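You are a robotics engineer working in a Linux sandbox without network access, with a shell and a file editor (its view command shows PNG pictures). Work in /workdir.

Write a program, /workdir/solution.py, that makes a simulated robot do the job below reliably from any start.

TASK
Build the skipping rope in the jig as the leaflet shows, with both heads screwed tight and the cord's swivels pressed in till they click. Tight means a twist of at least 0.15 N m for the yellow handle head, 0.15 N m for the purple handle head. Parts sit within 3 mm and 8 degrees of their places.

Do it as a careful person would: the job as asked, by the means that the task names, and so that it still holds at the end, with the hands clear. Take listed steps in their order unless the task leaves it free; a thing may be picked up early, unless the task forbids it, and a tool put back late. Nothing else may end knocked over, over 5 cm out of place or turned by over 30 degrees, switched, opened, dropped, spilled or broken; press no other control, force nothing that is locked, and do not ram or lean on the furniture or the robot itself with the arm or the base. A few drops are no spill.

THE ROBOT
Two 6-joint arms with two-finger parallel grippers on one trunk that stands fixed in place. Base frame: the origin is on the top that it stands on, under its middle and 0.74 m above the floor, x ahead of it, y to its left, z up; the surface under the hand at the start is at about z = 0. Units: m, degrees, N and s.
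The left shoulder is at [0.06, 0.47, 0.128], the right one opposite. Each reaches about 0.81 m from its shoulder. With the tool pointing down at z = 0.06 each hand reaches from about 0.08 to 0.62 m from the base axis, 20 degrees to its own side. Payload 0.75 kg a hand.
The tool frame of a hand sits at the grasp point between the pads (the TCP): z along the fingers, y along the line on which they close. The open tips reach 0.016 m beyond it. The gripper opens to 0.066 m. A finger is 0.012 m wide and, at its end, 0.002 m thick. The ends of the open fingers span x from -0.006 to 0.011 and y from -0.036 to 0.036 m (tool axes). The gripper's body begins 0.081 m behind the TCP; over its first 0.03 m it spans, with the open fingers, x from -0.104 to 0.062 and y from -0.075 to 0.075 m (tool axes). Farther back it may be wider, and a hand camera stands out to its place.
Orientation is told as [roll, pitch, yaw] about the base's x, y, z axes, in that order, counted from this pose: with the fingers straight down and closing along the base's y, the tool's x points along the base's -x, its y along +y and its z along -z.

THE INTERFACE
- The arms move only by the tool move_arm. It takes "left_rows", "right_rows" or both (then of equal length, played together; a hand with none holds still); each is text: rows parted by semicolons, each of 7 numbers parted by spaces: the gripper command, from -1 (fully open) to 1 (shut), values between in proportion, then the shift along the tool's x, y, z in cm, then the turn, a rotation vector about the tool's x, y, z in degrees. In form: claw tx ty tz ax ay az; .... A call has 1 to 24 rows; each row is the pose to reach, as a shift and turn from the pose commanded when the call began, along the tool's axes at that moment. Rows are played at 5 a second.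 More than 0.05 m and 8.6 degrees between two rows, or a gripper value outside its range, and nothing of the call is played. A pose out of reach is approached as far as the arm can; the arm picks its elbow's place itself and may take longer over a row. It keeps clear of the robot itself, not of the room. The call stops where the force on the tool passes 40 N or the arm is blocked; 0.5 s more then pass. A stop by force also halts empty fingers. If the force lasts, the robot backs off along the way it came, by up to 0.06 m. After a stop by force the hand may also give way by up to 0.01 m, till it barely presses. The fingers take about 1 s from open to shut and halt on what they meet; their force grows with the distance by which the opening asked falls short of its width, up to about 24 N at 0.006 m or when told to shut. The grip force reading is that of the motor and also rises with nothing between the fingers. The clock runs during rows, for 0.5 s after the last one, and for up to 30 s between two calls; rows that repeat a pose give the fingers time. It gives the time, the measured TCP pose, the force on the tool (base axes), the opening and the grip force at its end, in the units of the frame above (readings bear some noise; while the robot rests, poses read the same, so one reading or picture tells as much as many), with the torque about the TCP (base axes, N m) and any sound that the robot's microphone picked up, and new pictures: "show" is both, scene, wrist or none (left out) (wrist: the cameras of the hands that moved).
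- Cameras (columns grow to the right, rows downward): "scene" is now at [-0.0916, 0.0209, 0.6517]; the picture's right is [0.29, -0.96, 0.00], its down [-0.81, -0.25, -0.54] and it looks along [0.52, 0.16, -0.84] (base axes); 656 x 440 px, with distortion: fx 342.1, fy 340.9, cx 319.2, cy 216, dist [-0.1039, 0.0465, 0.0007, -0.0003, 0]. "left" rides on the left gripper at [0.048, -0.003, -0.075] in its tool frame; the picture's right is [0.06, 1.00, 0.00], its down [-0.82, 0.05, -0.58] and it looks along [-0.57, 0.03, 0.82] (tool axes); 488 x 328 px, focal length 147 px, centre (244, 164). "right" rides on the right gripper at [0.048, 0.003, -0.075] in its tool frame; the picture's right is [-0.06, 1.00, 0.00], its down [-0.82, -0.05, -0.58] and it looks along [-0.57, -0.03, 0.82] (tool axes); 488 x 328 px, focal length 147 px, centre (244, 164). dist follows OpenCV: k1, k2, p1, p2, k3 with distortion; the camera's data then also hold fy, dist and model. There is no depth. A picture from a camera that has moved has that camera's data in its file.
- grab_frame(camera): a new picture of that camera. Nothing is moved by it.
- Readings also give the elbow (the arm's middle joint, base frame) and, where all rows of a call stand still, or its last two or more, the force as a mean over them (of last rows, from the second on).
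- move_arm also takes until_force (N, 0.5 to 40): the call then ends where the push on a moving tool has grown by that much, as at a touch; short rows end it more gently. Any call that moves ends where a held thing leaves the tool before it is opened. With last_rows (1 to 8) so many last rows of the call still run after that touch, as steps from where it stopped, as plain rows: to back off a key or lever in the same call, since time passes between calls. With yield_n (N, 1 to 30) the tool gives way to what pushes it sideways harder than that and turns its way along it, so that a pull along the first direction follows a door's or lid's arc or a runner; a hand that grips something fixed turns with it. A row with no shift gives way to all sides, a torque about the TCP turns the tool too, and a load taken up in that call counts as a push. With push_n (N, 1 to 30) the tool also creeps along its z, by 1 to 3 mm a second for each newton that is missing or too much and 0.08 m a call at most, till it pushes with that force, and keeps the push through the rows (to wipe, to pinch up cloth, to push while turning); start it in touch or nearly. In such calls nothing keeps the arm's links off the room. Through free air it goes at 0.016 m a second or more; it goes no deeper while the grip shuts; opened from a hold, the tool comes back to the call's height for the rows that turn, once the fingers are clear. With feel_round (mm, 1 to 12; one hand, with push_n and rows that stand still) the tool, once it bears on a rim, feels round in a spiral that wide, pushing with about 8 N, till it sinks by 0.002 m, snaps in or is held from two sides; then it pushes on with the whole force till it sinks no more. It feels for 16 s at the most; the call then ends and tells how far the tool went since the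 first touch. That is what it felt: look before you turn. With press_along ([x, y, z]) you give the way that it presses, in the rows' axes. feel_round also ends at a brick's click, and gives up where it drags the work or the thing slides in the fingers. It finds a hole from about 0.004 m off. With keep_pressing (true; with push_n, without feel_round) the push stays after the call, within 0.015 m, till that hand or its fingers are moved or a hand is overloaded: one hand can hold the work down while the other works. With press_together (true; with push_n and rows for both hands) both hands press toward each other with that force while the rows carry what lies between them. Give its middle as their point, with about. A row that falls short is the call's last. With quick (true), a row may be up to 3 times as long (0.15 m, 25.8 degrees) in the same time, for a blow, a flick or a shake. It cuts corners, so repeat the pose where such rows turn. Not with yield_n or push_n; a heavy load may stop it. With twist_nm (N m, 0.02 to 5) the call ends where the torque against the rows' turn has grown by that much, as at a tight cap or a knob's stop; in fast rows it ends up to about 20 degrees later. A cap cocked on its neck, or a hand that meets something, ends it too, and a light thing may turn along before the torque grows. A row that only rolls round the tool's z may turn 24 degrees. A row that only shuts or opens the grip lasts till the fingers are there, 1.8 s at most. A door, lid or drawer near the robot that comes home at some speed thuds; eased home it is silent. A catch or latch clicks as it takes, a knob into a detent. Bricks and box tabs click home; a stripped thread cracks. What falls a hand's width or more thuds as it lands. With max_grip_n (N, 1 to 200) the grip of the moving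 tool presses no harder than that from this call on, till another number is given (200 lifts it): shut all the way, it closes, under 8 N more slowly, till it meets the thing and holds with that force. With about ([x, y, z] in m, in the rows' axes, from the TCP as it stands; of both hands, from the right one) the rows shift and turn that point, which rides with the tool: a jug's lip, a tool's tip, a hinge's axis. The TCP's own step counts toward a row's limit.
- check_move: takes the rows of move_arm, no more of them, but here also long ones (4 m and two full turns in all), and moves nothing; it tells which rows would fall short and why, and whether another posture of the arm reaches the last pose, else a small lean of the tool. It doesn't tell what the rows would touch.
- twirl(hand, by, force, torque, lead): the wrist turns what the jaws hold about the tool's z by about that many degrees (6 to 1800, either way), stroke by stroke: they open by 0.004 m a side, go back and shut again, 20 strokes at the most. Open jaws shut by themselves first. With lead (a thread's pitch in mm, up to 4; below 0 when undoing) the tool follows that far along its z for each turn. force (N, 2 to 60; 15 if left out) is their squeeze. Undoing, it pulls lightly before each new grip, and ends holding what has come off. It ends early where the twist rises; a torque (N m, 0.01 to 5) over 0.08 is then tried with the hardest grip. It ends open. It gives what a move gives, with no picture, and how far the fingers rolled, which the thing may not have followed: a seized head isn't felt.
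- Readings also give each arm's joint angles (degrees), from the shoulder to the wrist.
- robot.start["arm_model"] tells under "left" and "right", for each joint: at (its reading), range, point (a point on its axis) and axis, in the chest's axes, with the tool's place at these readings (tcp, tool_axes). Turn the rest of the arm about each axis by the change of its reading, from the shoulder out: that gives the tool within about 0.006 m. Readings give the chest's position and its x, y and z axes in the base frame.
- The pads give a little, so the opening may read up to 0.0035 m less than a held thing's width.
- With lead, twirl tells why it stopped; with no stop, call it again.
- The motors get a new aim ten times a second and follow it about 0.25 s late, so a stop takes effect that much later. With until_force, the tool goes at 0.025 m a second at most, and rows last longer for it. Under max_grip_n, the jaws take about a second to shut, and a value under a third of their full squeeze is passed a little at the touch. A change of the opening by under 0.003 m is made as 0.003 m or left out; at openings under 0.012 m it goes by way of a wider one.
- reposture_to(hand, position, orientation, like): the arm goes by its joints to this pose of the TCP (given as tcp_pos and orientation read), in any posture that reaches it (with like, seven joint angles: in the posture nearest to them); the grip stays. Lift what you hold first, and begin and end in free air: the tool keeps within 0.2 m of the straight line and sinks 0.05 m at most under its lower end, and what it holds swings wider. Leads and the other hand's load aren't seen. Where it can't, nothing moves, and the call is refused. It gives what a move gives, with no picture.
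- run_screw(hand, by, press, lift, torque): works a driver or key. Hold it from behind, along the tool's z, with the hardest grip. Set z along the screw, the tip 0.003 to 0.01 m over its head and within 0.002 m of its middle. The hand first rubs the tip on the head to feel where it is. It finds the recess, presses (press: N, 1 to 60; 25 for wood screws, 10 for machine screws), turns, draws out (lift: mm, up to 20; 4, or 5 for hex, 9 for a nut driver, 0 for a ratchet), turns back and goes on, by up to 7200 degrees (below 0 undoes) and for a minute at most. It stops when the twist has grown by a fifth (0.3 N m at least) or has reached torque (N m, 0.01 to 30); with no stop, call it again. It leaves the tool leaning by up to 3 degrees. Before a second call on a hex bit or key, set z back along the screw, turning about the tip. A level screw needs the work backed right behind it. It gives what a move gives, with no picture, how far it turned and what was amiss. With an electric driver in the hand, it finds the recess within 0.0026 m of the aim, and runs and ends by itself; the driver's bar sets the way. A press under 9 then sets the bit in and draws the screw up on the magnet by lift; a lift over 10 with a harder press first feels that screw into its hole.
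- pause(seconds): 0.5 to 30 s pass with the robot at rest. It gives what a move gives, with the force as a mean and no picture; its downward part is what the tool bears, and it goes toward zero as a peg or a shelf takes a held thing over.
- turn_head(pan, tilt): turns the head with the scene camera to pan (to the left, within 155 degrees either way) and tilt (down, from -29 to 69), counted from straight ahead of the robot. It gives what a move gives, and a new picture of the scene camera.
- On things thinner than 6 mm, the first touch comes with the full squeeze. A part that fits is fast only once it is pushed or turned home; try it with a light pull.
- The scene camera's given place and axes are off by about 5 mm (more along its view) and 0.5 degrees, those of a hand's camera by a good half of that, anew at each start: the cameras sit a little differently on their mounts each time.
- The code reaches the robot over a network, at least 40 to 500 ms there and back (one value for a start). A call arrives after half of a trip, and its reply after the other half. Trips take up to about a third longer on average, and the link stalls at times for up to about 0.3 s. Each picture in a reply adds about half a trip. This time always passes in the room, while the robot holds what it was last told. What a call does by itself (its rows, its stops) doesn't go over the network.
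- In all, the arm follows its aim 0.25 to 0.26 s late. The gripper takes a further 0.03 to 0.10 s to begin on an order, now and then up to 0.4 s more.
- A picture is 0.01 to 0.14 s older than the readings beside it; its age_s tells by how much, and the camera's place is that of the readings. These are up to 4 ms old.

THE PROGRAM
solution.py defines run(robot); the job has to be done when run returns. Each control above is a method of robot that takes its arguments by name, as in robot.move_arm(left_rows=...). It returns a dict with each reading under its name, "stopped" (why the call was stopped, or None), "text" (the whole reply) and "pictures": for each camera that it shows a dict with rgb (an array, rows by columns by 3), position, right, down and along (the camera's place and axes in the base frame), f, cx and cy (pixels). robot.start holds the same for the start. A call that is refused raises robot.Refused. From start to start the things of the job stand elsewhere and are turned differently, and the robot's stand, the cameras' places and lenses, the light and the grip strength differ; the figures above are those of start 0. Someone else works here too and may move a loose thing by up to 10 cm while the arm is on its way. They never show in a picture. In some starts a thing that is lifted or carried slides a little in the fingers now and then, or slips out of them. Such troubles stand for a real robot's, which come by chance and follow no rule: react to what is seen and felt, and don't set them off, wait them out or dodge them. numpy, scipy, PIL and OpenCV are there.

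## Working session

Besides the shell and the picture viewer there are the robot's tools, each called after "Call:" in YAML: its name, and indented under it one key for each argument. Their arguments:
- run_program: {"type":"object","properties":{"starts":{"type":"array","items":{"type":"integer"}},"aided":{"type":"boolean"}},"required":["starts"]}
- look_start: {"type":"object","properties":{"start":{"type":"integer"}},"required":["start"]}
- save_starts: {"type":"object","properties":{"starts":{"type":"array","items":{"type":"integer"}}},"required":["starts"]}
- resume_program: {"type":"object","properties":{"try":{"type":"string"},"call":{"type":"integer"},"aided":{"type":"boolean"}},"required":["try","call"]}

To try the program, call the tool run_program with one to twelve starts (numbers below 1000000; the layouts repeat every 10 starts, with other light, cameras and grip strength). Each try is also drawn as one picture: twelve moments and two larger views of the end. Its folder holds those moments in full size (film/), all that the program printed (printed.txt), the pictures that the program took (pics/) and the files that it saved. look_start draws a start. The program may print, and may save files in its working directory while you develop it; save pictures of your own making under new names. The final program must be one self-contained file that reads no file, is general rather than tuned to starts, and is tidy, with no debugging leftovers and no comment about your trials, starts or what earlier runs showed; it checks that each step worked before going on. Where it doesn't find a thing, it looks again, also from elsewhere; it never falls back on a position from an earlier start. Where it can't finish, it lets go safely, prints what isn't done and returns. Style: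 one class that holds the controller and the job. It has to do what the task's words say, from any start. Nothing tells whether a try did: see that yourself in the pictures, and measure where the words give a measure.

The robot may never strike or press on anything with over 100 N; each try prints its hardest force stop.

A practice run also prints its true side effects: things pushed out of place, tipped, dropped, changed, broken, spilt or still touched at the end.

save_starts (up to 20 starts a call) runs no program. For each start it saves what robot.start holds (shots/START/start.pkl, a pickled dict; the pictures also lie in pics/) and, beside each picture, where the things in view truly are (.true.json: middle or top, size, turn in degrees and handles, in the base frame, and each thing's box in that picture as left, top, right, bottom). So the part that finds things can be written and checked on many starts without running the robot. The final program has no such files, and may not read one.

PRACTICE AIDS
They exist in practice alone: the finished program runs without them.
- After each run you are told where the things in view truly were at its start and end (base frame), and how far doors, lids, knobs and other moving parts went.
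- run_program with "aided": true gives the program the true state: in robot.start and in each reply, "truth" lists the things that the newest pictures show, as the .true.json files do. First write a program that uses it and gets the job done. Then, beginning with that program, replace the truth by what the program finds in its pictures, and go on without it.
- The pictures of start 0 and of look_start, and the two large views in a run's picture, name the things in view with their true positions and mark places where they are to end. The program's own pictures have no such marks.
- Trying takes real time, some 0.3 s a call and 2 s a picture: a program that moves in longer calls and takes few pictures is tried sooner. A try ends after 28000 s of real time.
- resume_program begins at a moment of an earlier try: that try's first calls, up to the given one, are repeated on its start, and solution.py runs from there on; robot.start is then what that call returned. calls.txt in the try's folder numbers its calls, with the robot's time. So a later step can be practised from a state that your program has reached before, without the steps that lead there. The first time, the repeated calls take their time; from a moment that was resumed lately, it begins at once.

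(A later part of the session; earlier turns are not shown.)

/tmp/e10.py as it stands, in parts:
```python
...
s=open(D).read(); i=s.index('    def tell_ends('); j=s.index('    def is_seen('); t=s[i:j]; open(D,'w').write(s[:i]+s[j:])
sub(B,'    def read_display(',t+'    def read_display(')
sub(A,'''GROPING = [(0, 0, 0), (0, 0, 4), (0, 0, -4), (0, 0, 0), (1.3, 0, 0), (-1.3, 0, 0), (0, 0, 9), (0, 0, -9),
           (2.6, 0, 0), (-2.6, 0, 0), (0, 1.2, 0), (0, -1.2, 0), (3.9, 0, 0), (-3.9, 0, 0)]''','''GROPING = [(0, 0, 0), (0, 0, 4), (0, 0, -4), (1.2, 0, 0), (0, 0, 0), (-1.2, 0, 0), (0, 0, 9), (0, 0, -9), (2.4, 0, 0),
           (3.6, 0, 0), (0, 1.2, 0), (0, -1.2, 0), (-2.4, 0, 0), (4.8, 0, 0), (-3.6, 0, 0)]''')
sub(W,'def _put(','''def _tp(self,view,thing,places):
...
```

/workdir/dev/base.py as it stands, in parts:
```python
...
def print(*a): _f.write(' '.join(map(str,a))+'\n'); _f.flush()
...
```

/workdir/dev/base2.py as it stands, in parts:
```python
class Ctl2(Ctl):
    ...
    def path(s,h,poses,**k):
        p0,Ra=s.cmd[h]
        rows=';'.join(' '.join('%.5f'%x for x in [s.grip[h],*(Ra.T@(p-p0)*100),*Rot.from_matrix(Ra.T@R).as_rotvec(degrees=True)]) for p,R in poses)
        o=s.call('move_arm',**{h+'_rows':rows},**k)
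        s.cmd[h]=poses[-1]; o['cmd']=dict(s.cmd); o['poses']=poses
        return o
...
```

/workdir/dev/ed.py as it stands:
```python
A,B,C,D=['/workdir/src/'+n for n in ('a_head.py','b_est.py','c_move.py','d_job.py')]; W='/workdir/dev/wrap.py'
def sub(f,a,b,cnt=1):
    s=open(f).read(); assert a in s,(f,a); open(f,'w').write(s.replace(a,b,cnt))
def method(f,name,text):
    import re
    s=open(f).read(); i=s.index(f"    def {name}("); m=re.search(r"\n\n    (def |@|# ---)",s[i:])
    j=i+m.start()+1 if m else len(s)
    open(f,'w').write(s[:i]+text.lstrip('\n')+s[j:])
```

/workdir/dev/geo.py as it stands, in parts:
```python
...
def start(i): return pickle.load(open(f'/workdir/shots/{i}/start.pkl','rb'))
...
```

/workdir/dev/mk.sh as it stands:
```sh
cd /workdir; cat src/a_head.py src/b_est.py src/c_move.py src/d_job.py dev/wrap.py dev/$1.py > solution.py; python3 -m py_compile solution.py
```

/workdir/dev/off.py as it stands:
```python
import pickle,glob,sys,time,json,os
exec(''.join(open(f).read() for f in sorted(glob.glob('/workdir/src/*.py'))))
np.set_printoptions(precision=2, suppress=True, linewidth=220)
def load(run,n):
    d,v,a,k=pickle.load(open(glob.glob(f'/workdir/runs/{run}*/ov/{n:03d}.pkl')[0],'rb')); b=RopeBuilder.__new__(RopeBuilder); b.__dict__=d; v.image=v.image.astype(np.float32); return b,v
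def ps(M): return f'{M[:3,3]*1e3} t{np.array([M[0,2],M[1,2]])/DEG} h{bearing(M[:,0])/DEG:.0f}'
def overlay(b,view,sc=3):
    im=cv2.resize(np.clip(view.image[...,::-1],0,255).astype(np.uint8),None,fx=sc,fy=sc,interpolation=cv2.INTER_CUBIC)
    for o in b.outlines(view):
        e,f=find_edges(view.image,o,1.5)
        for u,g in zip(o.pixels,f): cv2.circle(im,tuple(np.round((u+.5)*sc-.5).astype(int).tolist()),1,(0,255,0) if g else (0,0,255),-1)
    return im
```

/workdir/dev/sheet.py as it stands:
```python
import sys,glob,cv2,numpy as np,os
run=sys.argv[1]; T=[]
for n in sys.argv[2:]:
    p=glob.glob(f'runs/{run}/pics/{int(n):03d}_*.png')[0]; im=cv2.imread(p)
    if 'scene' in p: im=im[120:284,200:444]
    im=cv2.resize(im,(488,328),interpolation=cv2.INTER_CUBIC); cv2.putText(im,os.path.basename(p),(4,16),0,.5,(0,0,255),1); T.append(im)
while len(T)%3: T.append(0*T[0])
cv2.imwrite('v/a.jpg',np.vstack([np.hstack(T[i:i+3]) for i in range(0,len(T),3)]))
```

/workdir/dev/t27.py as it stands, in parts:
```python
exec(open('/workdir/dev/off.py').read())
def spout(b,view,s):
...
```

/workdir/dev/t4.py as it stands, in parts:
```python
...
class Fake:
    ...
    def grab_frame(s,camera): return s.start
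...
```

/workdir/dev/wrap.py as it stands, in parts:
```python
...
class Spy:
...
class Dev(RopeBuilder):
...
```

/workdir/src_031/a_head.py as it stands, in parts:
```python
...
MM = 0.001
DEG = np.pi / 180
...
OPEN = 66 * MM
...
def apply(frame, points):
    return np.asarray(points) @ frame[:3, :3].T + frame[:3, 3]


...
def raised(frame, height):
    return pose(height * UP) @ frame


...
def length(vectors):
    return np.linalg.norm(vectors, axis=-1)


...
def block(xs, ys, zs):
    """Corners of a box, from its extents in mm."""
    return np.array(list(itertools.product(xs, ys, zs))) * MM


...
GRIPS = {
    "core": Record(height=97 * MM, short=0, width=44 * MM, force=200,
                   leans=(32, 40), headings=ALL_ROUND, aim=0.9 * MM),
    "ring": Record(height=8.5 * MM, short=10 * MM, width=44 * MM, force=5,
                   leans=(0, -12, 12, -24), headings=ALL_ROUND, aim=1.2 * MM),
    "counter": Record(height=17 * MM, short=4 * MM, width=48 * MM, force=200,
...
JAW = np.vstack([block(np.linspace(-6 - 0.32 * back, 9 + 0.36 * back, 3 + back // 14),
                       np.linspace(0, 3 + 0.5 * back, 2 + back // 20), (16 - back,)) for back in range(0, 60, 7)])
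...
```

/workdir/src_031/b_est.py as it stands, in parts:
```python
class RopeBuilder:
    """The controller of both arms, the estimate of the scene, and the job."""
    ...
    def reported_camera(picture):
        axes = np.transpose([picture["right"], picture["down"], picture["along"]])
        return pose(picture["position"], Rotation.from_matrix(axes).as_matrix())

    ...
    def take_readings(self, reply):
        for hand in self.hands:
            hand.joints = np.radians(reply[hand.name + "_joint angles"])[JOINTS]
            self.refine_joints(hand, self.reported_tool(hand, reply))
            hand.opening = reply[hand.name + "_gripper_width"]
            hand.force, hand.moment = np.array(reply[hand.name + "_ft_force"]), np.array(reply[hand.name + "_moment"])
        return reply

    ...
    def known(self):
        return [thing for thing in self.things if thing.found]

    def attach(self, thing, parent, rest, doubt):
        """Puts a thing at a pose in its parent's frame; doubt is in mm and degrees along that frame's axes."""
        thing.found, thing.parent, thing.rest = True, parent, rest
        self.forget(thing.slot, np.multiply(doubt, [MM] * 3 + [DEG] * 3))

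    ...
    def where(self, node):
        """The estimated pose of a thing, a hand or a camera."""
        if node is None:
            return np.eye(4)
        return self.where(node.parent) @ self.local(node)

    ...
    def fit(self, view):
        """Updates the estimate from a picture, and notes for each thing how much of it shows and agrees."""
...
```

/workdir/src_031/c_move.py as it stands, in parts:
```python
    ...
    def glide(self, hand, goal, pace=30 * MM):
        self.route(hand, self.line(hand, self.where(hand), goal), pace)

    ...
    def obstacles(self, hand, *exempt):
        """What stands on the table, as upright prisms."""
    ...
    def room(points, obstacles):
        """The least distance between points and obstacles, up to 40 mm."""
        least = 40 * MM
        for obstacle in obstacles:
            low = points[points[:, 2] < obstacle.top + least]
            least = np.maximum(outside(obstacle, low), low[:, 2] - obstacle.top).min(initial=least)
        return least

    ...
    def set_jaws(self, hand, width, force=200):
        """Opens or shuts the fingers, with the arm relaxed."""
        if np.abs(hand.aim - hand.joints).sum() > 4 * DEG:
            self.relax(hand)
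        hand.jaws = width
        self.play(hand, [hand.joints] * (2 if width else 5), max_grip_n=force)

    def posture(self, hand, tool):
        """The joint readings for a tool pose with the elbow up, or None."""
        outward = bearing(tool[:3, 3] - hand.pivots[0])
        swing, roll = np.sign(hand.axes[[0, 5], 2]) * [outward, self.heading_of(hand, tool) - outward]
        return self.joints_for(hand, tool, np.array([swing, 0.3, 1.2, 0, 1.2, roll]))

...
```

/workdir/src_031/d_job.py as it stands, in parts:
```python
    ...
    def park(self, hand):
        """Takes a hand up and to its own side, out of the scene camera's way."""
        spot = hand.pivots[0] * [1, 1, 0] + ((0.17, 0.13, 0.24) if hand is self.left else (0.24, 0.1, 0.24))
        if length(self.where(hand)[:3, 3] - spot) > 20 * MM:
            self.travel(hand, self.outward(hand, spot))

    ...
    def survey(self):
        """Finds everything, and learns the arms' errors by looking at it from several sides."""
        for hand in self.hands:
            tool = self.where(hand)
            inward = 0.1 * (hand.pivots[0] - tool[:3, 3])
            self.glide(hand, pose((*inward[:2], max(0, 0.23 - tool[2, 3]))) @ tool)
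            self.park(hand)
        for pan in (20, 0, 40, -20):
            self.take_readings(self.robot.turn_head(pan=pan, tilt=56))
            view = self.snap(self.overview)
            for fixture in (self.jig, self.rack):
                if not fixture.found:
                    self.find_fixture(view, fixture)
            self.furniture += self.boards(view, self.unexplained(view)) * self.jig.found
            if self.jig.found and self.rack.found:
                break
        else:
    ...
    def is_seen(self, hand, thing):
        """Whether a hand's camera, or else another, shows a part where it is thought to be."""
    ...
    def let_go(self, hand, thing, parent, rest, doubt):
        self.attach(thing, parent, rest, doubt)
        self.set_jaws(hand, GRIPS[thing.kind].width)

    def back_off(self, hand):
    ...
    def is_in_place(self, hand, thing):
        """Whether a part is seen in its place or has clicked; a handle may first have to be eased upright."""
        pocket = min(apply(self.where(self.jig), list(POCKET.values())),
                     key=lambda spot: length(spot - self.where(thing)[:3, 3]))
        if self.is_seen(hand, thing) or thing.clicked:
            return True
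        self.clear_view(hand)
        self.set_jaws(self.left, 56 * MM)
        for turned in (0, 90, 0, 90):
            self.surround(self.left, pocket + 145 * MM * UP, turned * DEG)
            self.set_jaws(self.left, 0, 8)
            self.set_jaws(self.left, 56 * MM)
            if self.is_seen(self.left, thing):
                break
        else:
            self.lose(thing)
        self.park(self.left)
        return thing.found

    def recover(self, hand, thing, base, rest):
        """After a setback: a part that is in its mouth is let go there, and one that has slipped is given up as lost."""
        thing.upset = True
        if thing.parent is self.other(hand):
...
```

View /workdir/v/a.jpg

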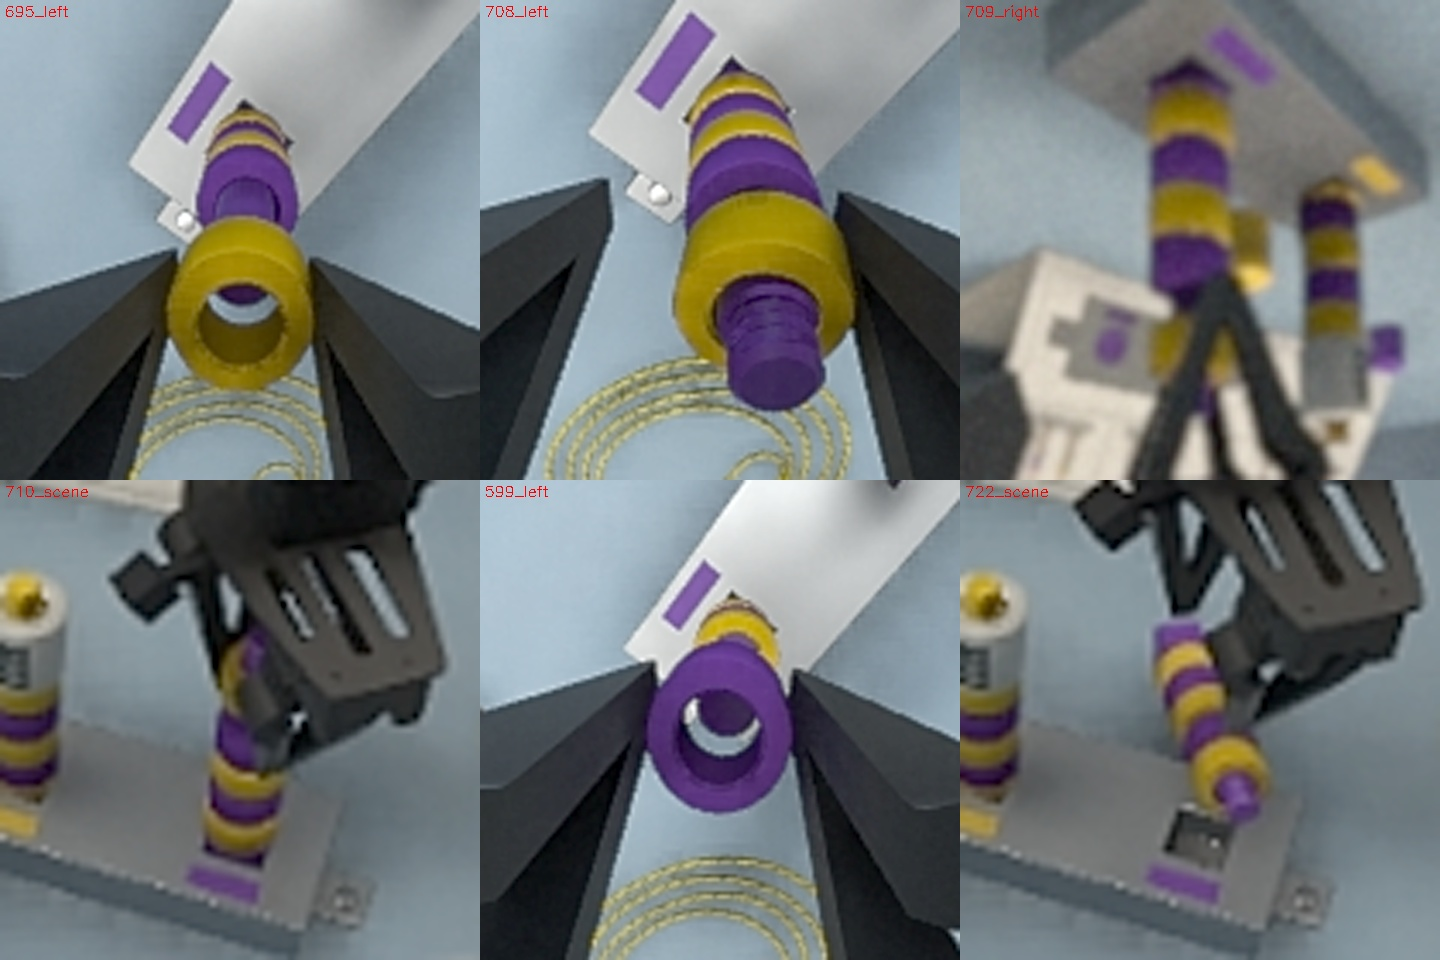

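```bash
cd /workdir; cat > dev/x9.py <<'E'
def show(b,tag):
    for cam in ('left','scene'):
        T=b.robot.grab_frame(camera=cam)['truth']; T=T['things'] if isinstance(T,dict) else T
        R=[t for t in T if length(np.array(t['centre'][:2])-[.338,.092])<.07 and ('core' in t['name'] or t['centre'][2]>.085)]
        if any('core' in t['name'] for t in R): break
    print(tag,(b.where(b.left)[:3,3]*1e3).round(1),b.left.force,b.left.opening,[(t['name'][:1]+t['name'][-4:],t['centre'],t['tilt']) for t in R])
def run(robot):
    b=Dev(Spy(robot)) if 'arm_model' in robot.start and 'left' in robot.start.get('pictures',{}) else None
    if b is None:
        st=pickle.load(open('/workdir/shots/125/start.pkl','rb')); s=Spy(robot); now=robot.start; s.start=st; b=Dev(s); b.take_readings(now)
        for h in b.hands: h.aim=h.joints.copy()
    h=b.left; h.jaws=44*MM
    show(b,'start')
    for i in range(8):
        b.glide(h,raised(b.where(h),10*MM)); show(b,f'up{i}')
E
sh dev/mk.sh x9
```

```text
(no output)
```

Call:
save_starts:
  starts: [125]

```text
shots/125: start.pkl, pics/000_scene.true.json, pics/000_right.true.json, pics/000_left.true.json
```

Call:
resume_program:
  try: "031_start125"
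  call: 660
  aided: true

```text
start 125: the program ran to its end; ended at 846 s after 17 calls; force stops 0; side effects: none; picture: runs/033_start125/film.png
truly, at the start (base frame, m): yellow handle core middle [0.273, -0.12, 0.072], turned -66.0 degrees; purple handle core middle [0.248, -0.066, 0.072], turned -66.0 degrees; purple foam ring middle [0.248, 0.513, 0.009], turned -100.0 degrees; yellow foam ring middle [0.467, 0.515, 0.009], turned -97.0 degrees; purple foam ring middle [0.209, 0.217, 0.009], turned -92.0 degrees; yellow foam ring middle [0.265, 0.31, 0.009], turned -123.0 degrees; yellow foam ring middle [0.373, 0.369, 0.009], turned -116.0 degrees; purple foam ring middle [0.252, 0.4, 0.009], turned -64.0 degrees; yellow foam ring middle [0.335, 0.57, 0.009], turned -87.0 degrees; purple foam ring middle [0.295, 0.254, 0.009], turned -95.0 degrees; yellow foam ring middle [0.34, 0.498, 0.009], turned -106.0 degrees; purple foam ring middle [0.185, 0.429, 0.009], turned -108.0 degrees; skip counter middle [0.455, 0.39, 0.017], turned -93.0 degrees; yellow handle head middle [0.415, 0.222, 0.019], turned -78.0 degrees; yellow swivel middle [0.297, -0.175, 0.026], turned -66.0 degrees; purple handle head middle [0.44, 0.45, 0.019], turned -128.0 degrees
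truly, at the end (base frame, m): yellow handle core middle [0.338, 0.188, 0.076], turned 0.0 degrees; purple handle core middle [0.353, 0.102, 0.147], turned -93.0 degrees; purple foam ring middle [0.248, 0.513, 0.009], turned -100.0 degrees; yellow foam ring middle [0.339, 0.188, 0.091], turned 63.0 degrees; purple foam ring middle [0.358, 0.105, 0.129], turned -93.0 degrees; yellow foam ring middle [0.362, 0.108, 0.113], turned -136.0 degrees; yellow foam ring middle [0.338, 0.188, 0.057], turned -145.0 degrees; purple foam ring middle [0.338, 0.188, 0.074], turned -88.0 degrees; yellow foam ring middle [0.34, 0.094, 0.19], turned -162.0 degrees; purple foam ring middle [0.339, 0.188, 0.04], turned -37.0 degrees; yellow foam ring middle [0.353, 0.102, 0.145], turned -167.0 degrees; purple foam ring middle [0.348, 0.099, 0.161], turned -147.0 degrees; skip counter middle [0.338, 0.187, 0.117], turned -86.0 degrees; yellow handle head middle [0.415, 0.222, 0.019], turned -78.0 degrees; purple handle head middle [0.44, 0.45, 0.019], turned -128.0 degrees; parts block middle [0.282, -0.14, 0.01], turned -66.0 degrees
start [335.9  94.  121.6] [ 1.2 -1.2 -0.8] 0.0437 [('pcore', [0.341, 0.094, 0.077], 3), ('yring', [0.343, 0.095, 0.122], 4), ('pring', [0.342, 0.094, 0.092], 3)]
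up0 [336.   94.2 128.9] [-1.1  0.4 -2. ] 0.0437 [('pcore', [0.341, 0.094, 0.084], 3), ('yring', [0.342, 0.095, 0.129], 4), ('pring', [0.342, 0.094, 0.1], 3)]
up1 [336.1  94.  135.9] [ 0.6 -0.8 -1.9] 0.0437 [('pcore', [0.341, 0.094, 0.091], 2), ('yring', [0.343, 0.095, 0.137], 4), ('yring', [0.341, 0.093, 0.09], 2), ('pring', [0.342, 0.094, 0.107], 2)]
up2 [336.3  94.4 145.1] [ 0.1 -0.1 -2.4] 0.0437 [('pcore', [0.358, 0.106, 0.097], 27), ('yring', [0.341, 0.095, 0.138], 32), ('yring', [0.359, 0.106, 0.096], 27), ('pring', [0.352, 0.102, 0.111], 27)]
up3 [336.9  93.8 154.7] [ 0.1 -0.7 -1.9] 0.0437 [('pcore', [0.353, 0.101, 0.107], 18), ('pring', [0.358, 0.104, 0.089], 18), ('yring', [0.341, 0.094, 0.15], 24), ('yring', [0.354, 0.101, 0.105], 18), ('pring', [0.349, 0.099, 0.121], 18)]
up4 [336.3  93.3 164.9] [-0.2 -0.3 -1.6] 0.0437 [('pcore', [0.351, 0.1, 0.117], 15), ('pring', [0.355, 0.102, 0.099], 15), ('yring', [0.341, 0.094, 0.161], 21), ('yring', [0.351, 0.1, 0.115], 15), ('pring', [0.347, 0.098, 0.132], 15)]
up5 [335.9  93.8 175.5] [ 0.9 -1.4 -1.5] 0.0437 [('pcore', [0.35, 0.099, 0.128], 14), ('pring', [0.353, 0.101, 0.109], 14), ('yring', [0.356, 0.104, 0.093], 14), ('yring', [0.34, 0.094, 0.172], 19), ('yring', [0.35, 0.099, 0.126], 14), ('pring', [0.346, 0.098, 0.142], 14)]
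up6 [336.3  93.5 185.6] [ 0.4 -0.9 -1.6] 0.0437 [('pcore', [0.349, 0.098, 0.138], 12), ('pring', [0.352, 0.1, 0.12], 12), ('yring', [0.355, 0.102, 0.103], 12), ('yring', [0.341, 0.094, 0.183], 18), ('yring', [0.349, 0.098, 0.136], 12), ('pring', [0.345, 0.097, 0.153], 12)]
up7 [335.9  93.9 194.7] [-0.5  0.4 -3.1] 0.0437 [('pcore', [0.349, 0.099, 0.147], 12), ('pring', [0.352, 0.1, 0.129], 12), ('yring', [0.354, 0.102, 0.112], 12), ('yring', [0.34, 0.094, 0.192], 17), ('yring', [0.349, 0.098, 0.145], 12), ('pring', [0.345, 0.097, 0.162], 12)]
```

```bash
cd /workdir; python3 - <<'E'
s=open('dev/x9.py').read()
s=s[:s.index("    for i in range(8):")]+'''    for w in (50,56,61,66):
        b.set_jaws(h,w*MM); show(b,f'open{w}')
    for i in range(4):
        b.glide(h,raised(b.where(h),15*MM)); show(b,f'up{i}')
'''
open('dev/x9.py','w').write(s)
E
sh dev/mk.sh x9
```

```text
(no output)
```

Call:
resume_program:
  try: "031_start125"
  call: 660
  aided: true

```text
start 125: the program ran to its end; ended at 846 s after 17 calls; force stops 0; side effects: none; picture: runs/034_start125/film.png
truly, at the start (base frame, m): yellow handle core middle [0.273, -0.12, 0.072], turned -66.0 degrees; purple handle core middle [0.248, -0.066, 0.072], turned -66.0 degrees; purple foam ring middle [0.248, 0.513, 0.009], turned -100.0 degrees; yellow foam ring middle [0.467, 0.515, 0.009], turned -97.0 degrees; purple foam ring middle [0.209, 0.217, 0.009], turned -92.0 degrees; yellow foam ring middle [0.265, 0.31, 0.009], turned -123.0 degrees; yellow foam ring middle [0.373, 0.369, 0.009], turned -116.0 degrees; purple foam ring middle [0.252, 0.4, 0.009], turned -64.0 degrees; yellow foam ring middle [0.335, 0.57, 0.009], turned -87.0 degrees; purple foam ring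 middle [0.295, 0.254, 0.009], turned -95.0 degrees; yellow foam ring middle [0.34, 0.498, 0.009], turned -106.0 degrees; purple foam ring middle [0.185, 0.429, 0.009], turned -108.0 degrees; skip counter middle [0.455, 0.39, 0.017], turned -93.0 degrees; yellow handle head middle [0.415, 0.222, 0.019], turned -78.0 degrees; yellow swivel middle [0.297, -0.175, 0.026], turned -66.0 degrees; purple handle head middle [0.44, 0.45, 0.019], turned -128.0 degrees
truly, at the end (base frame, m): yellow handle core middle [0.338, 0.188, 0.076], turned 0.0 degrees; purple handle core middle [0.338, 0.092, 0.076], turned -90.0 degrees; purple foam ring middle [0.248, 0.513, 0.009], turned -100.0 degrees; yellow foam ring middle [0.339, 0.188, 0.091], turned 63.0 degrees; purple foam ring middle [0.338, 0.092, 0.058], turned -90.0 degrees; yellow foam ring middle [0.337, 0.092, 0.041], turned -132.0 degrees; yellow foam ring middle [0.338, 0.188, 0.057], turned -145.0 degrees; purple foam ring middle [0.338, 0.188, 0.074], turned -88.0 degrees; yellow foam ring middle [0.338, 0.093, 0.109], turned -150.0 degrees; purple foam ring middle [0.339, 0.188, 0.04], turned -37.0 degrees; yellow foam ring middle [0.338, 0.092, 0.075], turned -160.0 degrees; purple foam ring middle [0.338, 0.092, 0.092], turned -141.0 degrees; skip counter middle [0.338, 0.187, 0.117], turned -86.0 degrees; yellow handle head middle [0.415, 0.222, 0.019], turned -78.0 degrees; purple handle head middle [0.44, 0.45, 0.019], turned -128.0 degrees; parts block middle [0.282, -0.14, 0.01], turned -66.0 degrees
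start [335.9  94.  121.6] [ 1.2 -1.2 -0.8] 0.0437 [('pcore', [0.341, 0.094, 0.077], 3), ('yring', [0.343, 0.095, 0.122], 4), ('pring', [0.342, 0.094, 0.092], 3)]
open50 [335.7  93.9 121.7] [ 1.5 -1.   1. ] 0.0498 [('pcore', [0.339, 0.092, 0.077], 1), ('yring', [0.339, 0.092, 0.109], 1), ('pring', [0.339, 0.091, 0.092], 1)]
open56 [335.7  93.9 121.8] [-0.4 -0.3  0.2] 0.0557 [('pcore', [0.338, 0.092, 0.076], 0), ('yring', [0.338, 0.093, 0.109], 0), ('pring', [0.338, 0.092, 0.092], 0)]
open61 [335.8  93.8 121.9] [-0.7  0.6 -0.7] 0.0608 [('pcore', [0.338, 0.092, 0.076], 0), ('yring', [0.338, 0.093, 0.109], 0), ('pring', [0.338, 0.092, 0.092], 0)]
open66 [335.8  93.7 122.1] [-0.3  0.9  0.1] 0.0658 [('pcore', [0.338, 0.092, 0.076], 0), ('yring', [0.338, 0.093, 0.109], 0), ('pring', [0.338, 0.092, 0.092], 0)]
up0 [336.   93.8 133.6] [ 0.8 -0.4 -0.5] 0.0658 [('pcore', [0.338, 0.092, 0.076], 0), ('yring', [0.338, 0.093, 0.109], 0), ('pring', [0.338, 0.092, 0.092], 0)]
up1 [335.7  93.5 147.5] [ 1.  -0.2 -2.1] 0.0658 [('pcore', [0.338, 0.092, 0.076], 0), ('yring', [0.338, 0.093, 0.109], 0), ('pring', [0.338, 0.092, 0.092], 0)]
up2 [336.   93.3 161.7] [-0.4  0.  -1.9] 0.0658 [('pcore', [0.338, 0.092, 0.076], 0), ('yring', [0.338, 0.093, 0.109], 0), ('pring', [0.338, 0.092, 0.092], 0)]
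up3 [335.5  94.  176.4] [ 0.7 -0.6 -1.6] 0.0658 [('pcore', [0.338, 0.092, 0.076], 0), ('yring', [0.338, 0.093, 0.109], 0), ('pring', [0.338, 0.092, 0.092], 0)]
```

```bash
cd /workdir; awk '$1>=950 {printf "%s:%s%s ", $1,$2,substr($4,1,1)}' runs/031_start125/calls.txt; echo; python3 dev/sheet.py 031_start125 1030 1033 1042 1047 1054 1068 1103 1111 1121; cat > /tmp/t.py <<'E'
exec(open('/workdir/dev/off.py').read())
st=pickle.load(open('/workdir/shots/125/start.pkl','rb')); b=RopeBuilder(Record(start=st)); h=b.left
print(h.limits.T/DEG)
C=[l.split() for l in open('runs/031_start125/calls.txt')]; G=[c[0] for c in C if c[3] in('grab_frame','turn_head')]
P=sorted(glob.glob('runs/031_start125/pics/*.json'),key=lambda p:int(os.path.basename(p).split('_')[0]))[3:]
for g,p in list(zip(G,P))[-15:]:
    T=b.reported_camera(json.load(open(p)))@np.linalg.inv(h.camera.rest); q=b.posture(h,T)
    print(g,p[-14:],T[:3,3]*1e3,T[:3,2],q if q is None else q/DEG)
E
python3 /tmp/t.py
```

```text
950:1290.5c 951:1290.6c 952:1295.4m 953:1298.0m 954:1299.1m 955:1300.5m 956:1300.6g 957:1302.0c 958:1302.2c 959:1303.2m 960:1307.9m 961:1312.4m 962:1312.5g 963:1313.4c 964:1313.6c 965:1314.6m 966:1319.5m 967:1324.0m 968:1324.1g 969:1324.8c 970:1325.0c 971:1329.8m 972:1331.8m 973:1333.1m 974:1334.4m 975:1336.0m 976:1336.1g 977:1338.4m 978:1341.0p 979:1341.2g 980:1345.2c 981:1345.3c 982:1345.5c 983:1345.6c 984:1348.9m 985:1351.0m 986:1352.0m 987:1353.5m 988:1353.7g 989:1354.4c 990:1354.5c 991:1355.6m 992:1360.4m 993:1360.5g 994:1361.3c 995:1361.4c 996:1362.5m 997:1366.9m 998:1370.9m 999:1375.0m 1000:1375.1g 1001:1375.8c 1002:1376.0c 1003:1380.4m 1004:1384.5m 1005:1388.5m 1006:1390.6m 1007:1391.8m 1008:1393.0m 1009:1394.3m 1010:1395.6m 1011:1396.8m 1012:1398.7m 1013:1398.8g 1014:1400.8m 1015:1401.0g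 1016:1409.2c 1017:1409.3c 1018:1409.4c 1019:1409.6c 1020:1415.0m 1021:1417.1m 1022:1418.1m 1023:1419.6m 1024:1419.7g 1025:1421.4c 1026:1421.5c 1027:1422.6m 1028:1427.3m 1029:1431.8m 1030:1431.9g 1031:1432.9c 1032:1433.0c 1033:1434.1m 1034:1438.8m 1035:1443.3m 1036:1443.4g 1037:1444.2c 1038:1444.4c 1039:1449.2m 1040:1451.3m 1041:1452.5m 1042:1453.7m 1043:1455.0m 1044:1456.7m 1045:1457.0g 1046:1459.3m 1047:1459.5g 1048:1463.5c 1049:1463.7c 1050:1463.8c 1051:1463.9c 1052:1469.5m 1053:1472.3p 1054:1472.4g 1055:1477.3c 1056:1477.4c 1057:1477.6c 1058:1477.7c 1059:1483.4m 1060:1488.6m 1061:1490.7m 1062:1491.7m 1063:1493.2m 1064:1493.3g 1065:1493.9c 1066:1494.0c 1067:1495.1m 1068:1498.0m 1069:1499.1m 1070:1499.4c 1071:1499.5c 1072:1500.6m 1073:1501.9m 1074:1506.1m 1075:1506.9m 
[[-175. -104.    2. -175. -105. -175.]
 [ 175.   70.  178.  175.  126.  175.]]
968 1022_left.json [200.4  286.33  70.06] [-0.02 -0.59 -0.8 ] [ 24.05 -24.24 154.89  49.97  46.22  78.42]
976 1030_left.json [200.   241.27  22.07] [-0.    0.73 -0.69] [ 69.4   26.19 108.56 -14.71  89.84 166.65]
979 1033_left.json [200.67 242.1   46.54] [-0.    0.73 -0.69] [ 69.2   23.07 107.91 -14.73  93.59 165.44]
988 1042_left.json [167.12 217.27  63.79] [ 0.54  0.47 -0.7 ] [ 89.94  12.76 119.75 -32.71  82.28 146.55]
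993 1047_left.json [233.03 267.21  68.38] [-0.46 -0.4  -0.79] [ 24.89   1.64 130.01  36.24  70.13  47.13]
1000 1054_left.json [234.63 272.78  60.54] [-0.54 -0.46 -0.7 ] [  20.32    6.67  129.85   40.3    73.95 -140.47]
1013 1068_left.json [207.19 249.08  23.68] [-0.44 -0.38 -0.81] [ 31.7    5.71 135.62  40.57  58.31  46.55]
1015 1070_left.json [205.05 251.31  47.89] [-0.45 -0.37 -0.82] [ 31.71   1.39 134.59  38.16  62.77  50.52]
1024 1079_left.json [197.53 201.46  58.87] [-0.01  0.71 -0.7 ] [ 71.22  26.61  98.11 -12.86  99.22 165.98]
1030 1085_left.json [190.34 230.78  73.84] [-0.01  0.   -1.  ] [ 61.01  -7.52 129.67   0.62  58.28   2.15]
1036 1091_left.json [194.11 283.41  70.55] [-0.  -0.6 -0.8] [ 26.53 -26.39 156.31  50.37  44.03  80.69]
1045 1100_left.json [194.8  238.32  22.57] [ 0.    0.73 -0.69] [ 70.38  26.3  108.31 -14.29  90.21 167.2 ]
1047 1103_left.json [195.17 238.42  45.55] [ 0.    0.73 -0.68] [ 70.4   23.54 107.56 -14.47  93.9  165.9 ]
1054 1111_left.json [187.98 254.89  48.65] [ 0.72 -0.02 -0.69] [ 94.48  -4.11 148.88 -59.57  57.02 138.36]
1064 1121_left.json [208.82 294.08  64.76] [-0.66 -0.25 -0.71] [  24.08    6.96  128.1    30.32   81.46 -149.14]
```

View /workdir/v/a.jpg

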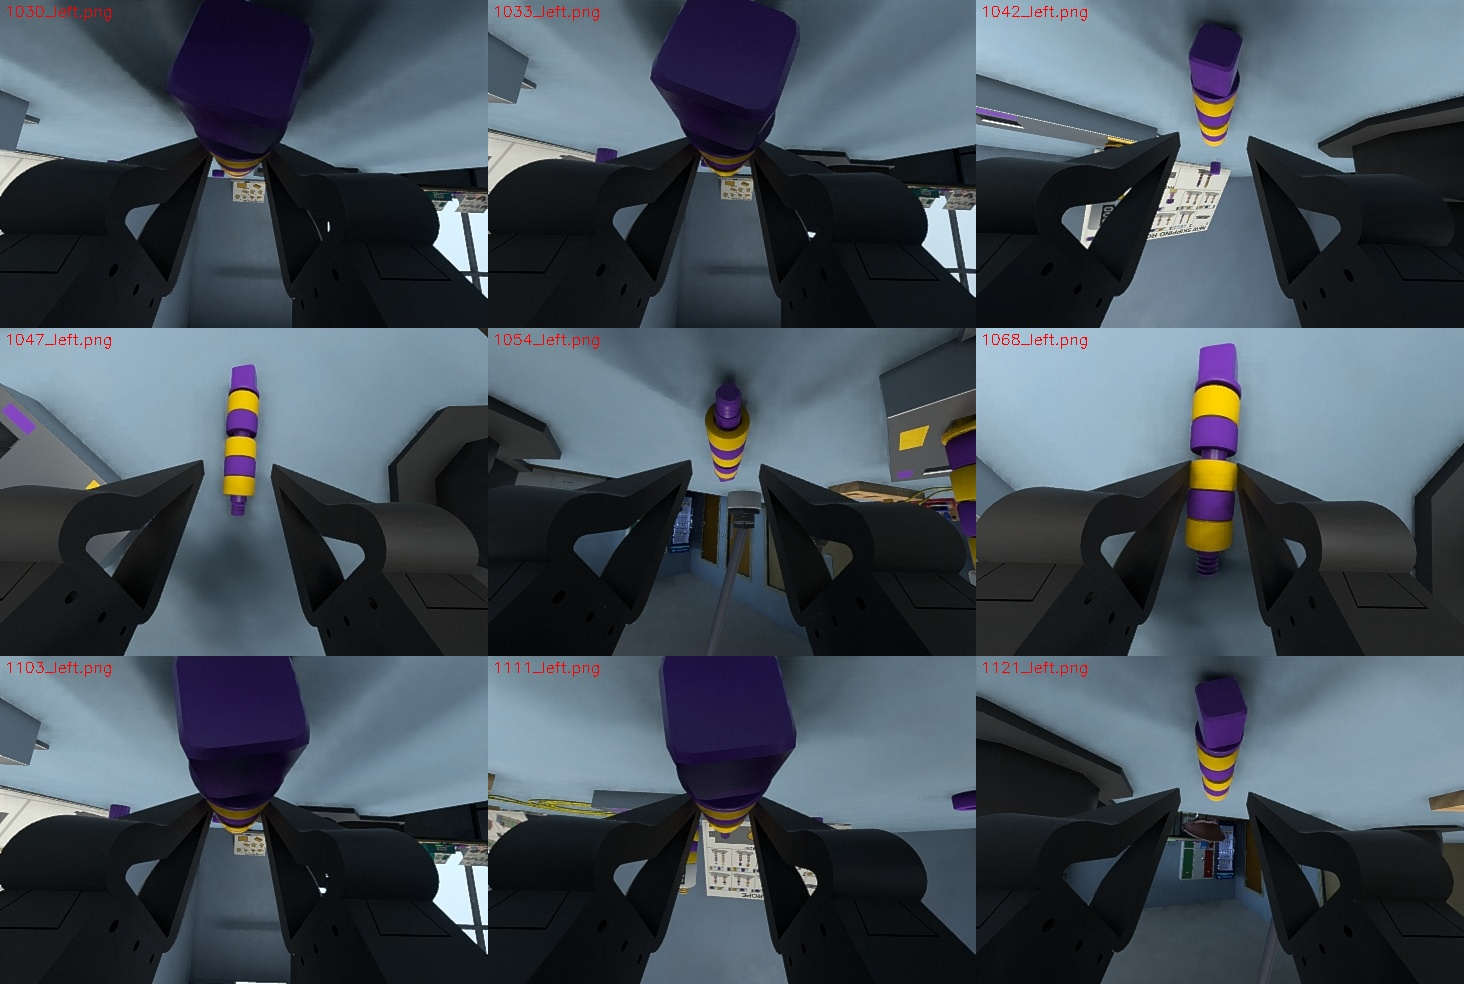

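```bash
cd /workdir; cat > /tmp/e3.py <<'E'
exec(open('/workdir/dev/ed.py').read())
sub(D,'''        self.attach(thing, parent, rest, doubt)
        self.set_jaws(hand, GRIPS[thing.kind].width)
''','''        """Leaves a part in its place; from a ring the fingers open all the way, as foam may cling to one of them."""
        self.attach(thing, parent, rest, doubt)
        self.set_jaws(hand, OPEN if thing.kind == "ring" else GRIPS[thing.kind].width)
''')
sub(D,'''        self.park(self.left)
        return thing.found
''','''        self.park(self.left)
        handle = [each for each in self.known() if length((self.where(each)[:3, 3] - pocket)[:2]) < 10 * MM]
        if handle and not thing.found and not any(self.is_seen(self.left, each) for each in handle):
            raise LookupError("a handle has come out of the jig")
        return thing.found
''')
E
python3 /tmp/e3.py; cat > dev/t28.py <<'E'
exec(open('/workdir/dev/off.py').read())
import re
R=[]
for d in sorted(glob.glob('/workdir/runs/029*')):
    for n in re.findall(r'\nseen (\d+) \w+ ring',open(d+'/out.txt').read()):
        b,v=load(os.path.basename(d),int(n)); h=b.left; T=b.where(h)
        mine=[t for t in b.known() if t.kind in GRIPS and length((b.where(t)[:3,3]-T[:3,3])[:2])<.03]
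        O=b.obstacles(h,*mine)
        def pts(w):
            K=np.vstack([JAW,block(range(-24,26,7),range(6,47,8),(-42,-52,-62))])+[0,w/2,0]; return apply(T,np.vstack([K,K*[1,-1,1]]))
        R.append([b.room(pts(w),O)*1e3 for w in (.044,.066)])
R=np.array(R); print(len(R),np.percentile(R,[0,2,10,50],axis=0).T)
# would a standing handle be seen from the parked hands' cameras or the scene camera?
for run,ns in (('029_start106',range(288,300)),('029_start109',range(634,642))):
    for n in ns:
        if glob.glob(f'/workdir/runs/{run}/ov/{n}.pkl'):
            b,v=load(run,n); b.fit(v); print(run,n,v.camera.name,[(t.name[0]+t.kind[:2],round(float(t.support),1),round(float(t.shown),1)) for t in b.known() if t.parent and t.parent.kind in('jig','core')])
S=[]
for d in sorted(glob.glob('/workdir/runs/02[4589]*')):
    for n in sorted(set(re.findall(r'\nlook (\d+) scene',open(d+'/out.txt').read())),key=int)[-3:]:
        try: b,v=load(os.path.basename(d),int(n))
        except IndexError: continue
        if b.where(b.left)[1,3]<.5: continue
        b.fit(v)
        for c in b.cores.values():
            if c.parent is b.jig:
                H=[t for t in b.known() if length((b.where(t)-b.where(c))[:2,3])<.01]; S.append((len(H),round(float(max(t.support*(t.shown>.1) for t in H)),2)))
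print(S)
E
OMP_NUM_THREADS=1 python3 dev/t28.py
```

```text
120 [[ 7.47  9.35 30.82 35.56]
 [ 7.46  9.65 30.15 35.29]]
029_start106 288 scene [('yco', 1.0, 0.2), ('pco', 1.0, 0.5), ('yri', 0.0, 0.3), ('yri', 0.9, 0.7), ('pri', 1.0, 0.4)]
029_start106 291 left [('yco', 0.0, 0.0), ('pco', 0.0, 0.0), ('yri', 0.0, 0.0), ('pri', 0.0, 0.0)]
029_start106 296 left [('yco', 1.0, 0.1), ('pco', 0.0, 0.0), ('yri', 0.0, 0.0), ('pri', 1.0, 0.5)]
029_start109 634 scene [('yco', 0.0, 0.0), ('pco', 0.0, 0.0), ('pri', 1.0, 0.4), ('yri', 0.0, 0.0), ('yri', 0.0, 0.0), ('pri', 0.0, 0.0), ('yri', 0.0, 0.0), ('yri', 0.0, 0.0), ('pri', 0.0, 0.0), ('wco', 0.4, 0.8), ('pri', 0.0, 0.0)]
029_start109 637 left [('yco', 0.0, 0.0), ('pco', 0.0, 0.0), ('pri', 0.0, 0.0), ('yri', 0.0, 0.0), ('yri', 0.0, 0.0), ('pri', 0.0, 0.0), ('yri', 0.0, 0.0), ('yri', 0.0, 0.0), ('pri', 0.0, 0.0), ('pri', 0.0, 0.0)]
029_start109 639 left [('yco', 0.0, 0.0), ('pco', 0.0, 0.0), ('pri', 0.0, 0.0), ('yri', 0.0, 0.0), ('yri', 0.0, 0.0), ('pri', 0.0, 0.0), ('yri', 0.0, 0.0), ('yri', 0.0, 0.0), ('pri', 0.0, 0.0), ('wco', 0.0, 0.0), ('pri', 0.0, 0.0)]
029_start109 640 right [('yco', 0.0, 0.0), ('pco', 0.0, 0.0), ('pri', 0.0, 0.0), ('yri', 0.0, 0.0), ('yri', 0.0, 0.0), ('pri', 0.0, 0.0), ('yri', 0.0, 0.0), ('yri', 0.0, 0.0), ('pri', 0.0, 0.0), ('wco', 0.0, 0.0), ('pri', 0.0, 0.0)]
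029_start109 641 scene [('yco', 0.0, 0.0), ('pco', 0.0, 0.0), ('pri', 1.0, 0.4), ('yri', 0.0, 0.0), ('yri', 0.0, 0.0), ('pri', 0.0, 0.0), ('yri', 0.0, 0.0), ('yri', 0.0, 0.0), ('pri', 0.0, 0.0), ('wco', 0.5, 0.8), ('pri', 0.0, 0.0)]
[(8, 1.0), (9, 1.0), (8, 1.0), (9, 1.0), (8, 1.0), (9, 1.0), (8, 1.0), (9, 1.0), (8, 1.0), (9, 1.0), (8, 1.0), (9, 1.0), (8, 1.0), (9, 1.0), (8, 1.0), (9, 1.0), (8, 1.0), (9, 1.0), (8, 1.0), (9, 1.0), (8, 0.93), (9, 1.0), (8, 0.93), (9, 1.0), (8, 0.89), (9, 1.0), (8, 0.89), (9, 1.0), (8, 0.84), (9, 1.0), (8, 0.84), (9, 1.0), (8, 1.0), (9, 1.0), (8, 1.0), (9, 1.0), (8, 0.89), (9, 1.0), (8, 0.94), (9, 1.0), (2, 0.97), (2, 1.0), (2, 0.97), (2, 1.0), (2, 0.97), (2, 1.0), (2, 1.0), (1, 1.0), (3, 1.0), (2, 1.0), (3, 1.0), (2, 1.0), (3, 1.0), (3, 1.0), (2, 1.0), (2, 1.0), (3, 1.0), (2, 1.0), (2, 1.0), (2, 1.0), (2, 1.0), (2, 1.0), (2, 1.0), (2, 1.0), (3, 1.0), (2, 1.0), (8, 0.93), (9, 1.0), (8, 0.93), (9, 1.0), (3, 1.0), (3, 1.0), (8, 1.0), (9, 1.0), (8, 1.0), (9, 1.0), (8, 1.0), (9, 1.0), (8, 1.0), (9, 1.0), (8, 1.0), (9, 1.0), (8, 1.0), (9, 1.0), (8, 1.0), (9, 1.0), (8, 1.0), (9, 1.0), (8, 0.81), (9, 1.0), (8, 0.81), (9, 1.0), (8, 1.0), (9, 1.0), (8, 1.0), (9, 1.0), (8, 1.0), (9, 1.0), (8, 1.0), (9, 1.0), (1, 1.0), (1, 1.0), (8, 0.93), (9, 1.0), (8, 0.93), (9, 1.0), (8, 0.86), (9, 1.0), (8, 0.81), (9, 1.0), (8, 1.0), (9, 1.0), (8, 1.0), (9, 1.0), (8, 0.88), (9, 1.0), (8, 0.88), (9, 1.0)]
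```

```bash
cd /workdir && cat dev/fin.sh && sh dev/fin.sh && cp solution.py dev/final_035.py && wc solution.py && python3 -c "import ast;ast.parse(open('solution.py').read())" && diff dev/final_031.py solution.py
```

```text
cd /workdir; (cat src/a_head.py src/b_est.py src/c_move.py src/d_job.py; printf '\n\ndef run(robot):\n    RopeBuilder(robot).build()\n') > solution.py; python3 -m py_compile solution.py
 1761 11368 95909 solution.py
1487a1488
>         """Leaves a part in its place; from a ring the fingers open all the way, as foam may cling to one of them."""
1489c1490
<         self.set_jaws(hand, GRIPS[thing.kind].width)
---
>         self.set_jaws(hand, OPEN if thing.kind == "ring" else GRIPS[thing.kind].width)
1668a1670,1672
>         handle = [each for each in self.known() if length((self.where(each)[:3, 3] - pocket)[:2]) < 10 * MM]
>         if handle and not thing.found and not any(self.is_seen(self.left, each) for each in handle):
>             raise LookupError("a handle has come out of the jig")
```

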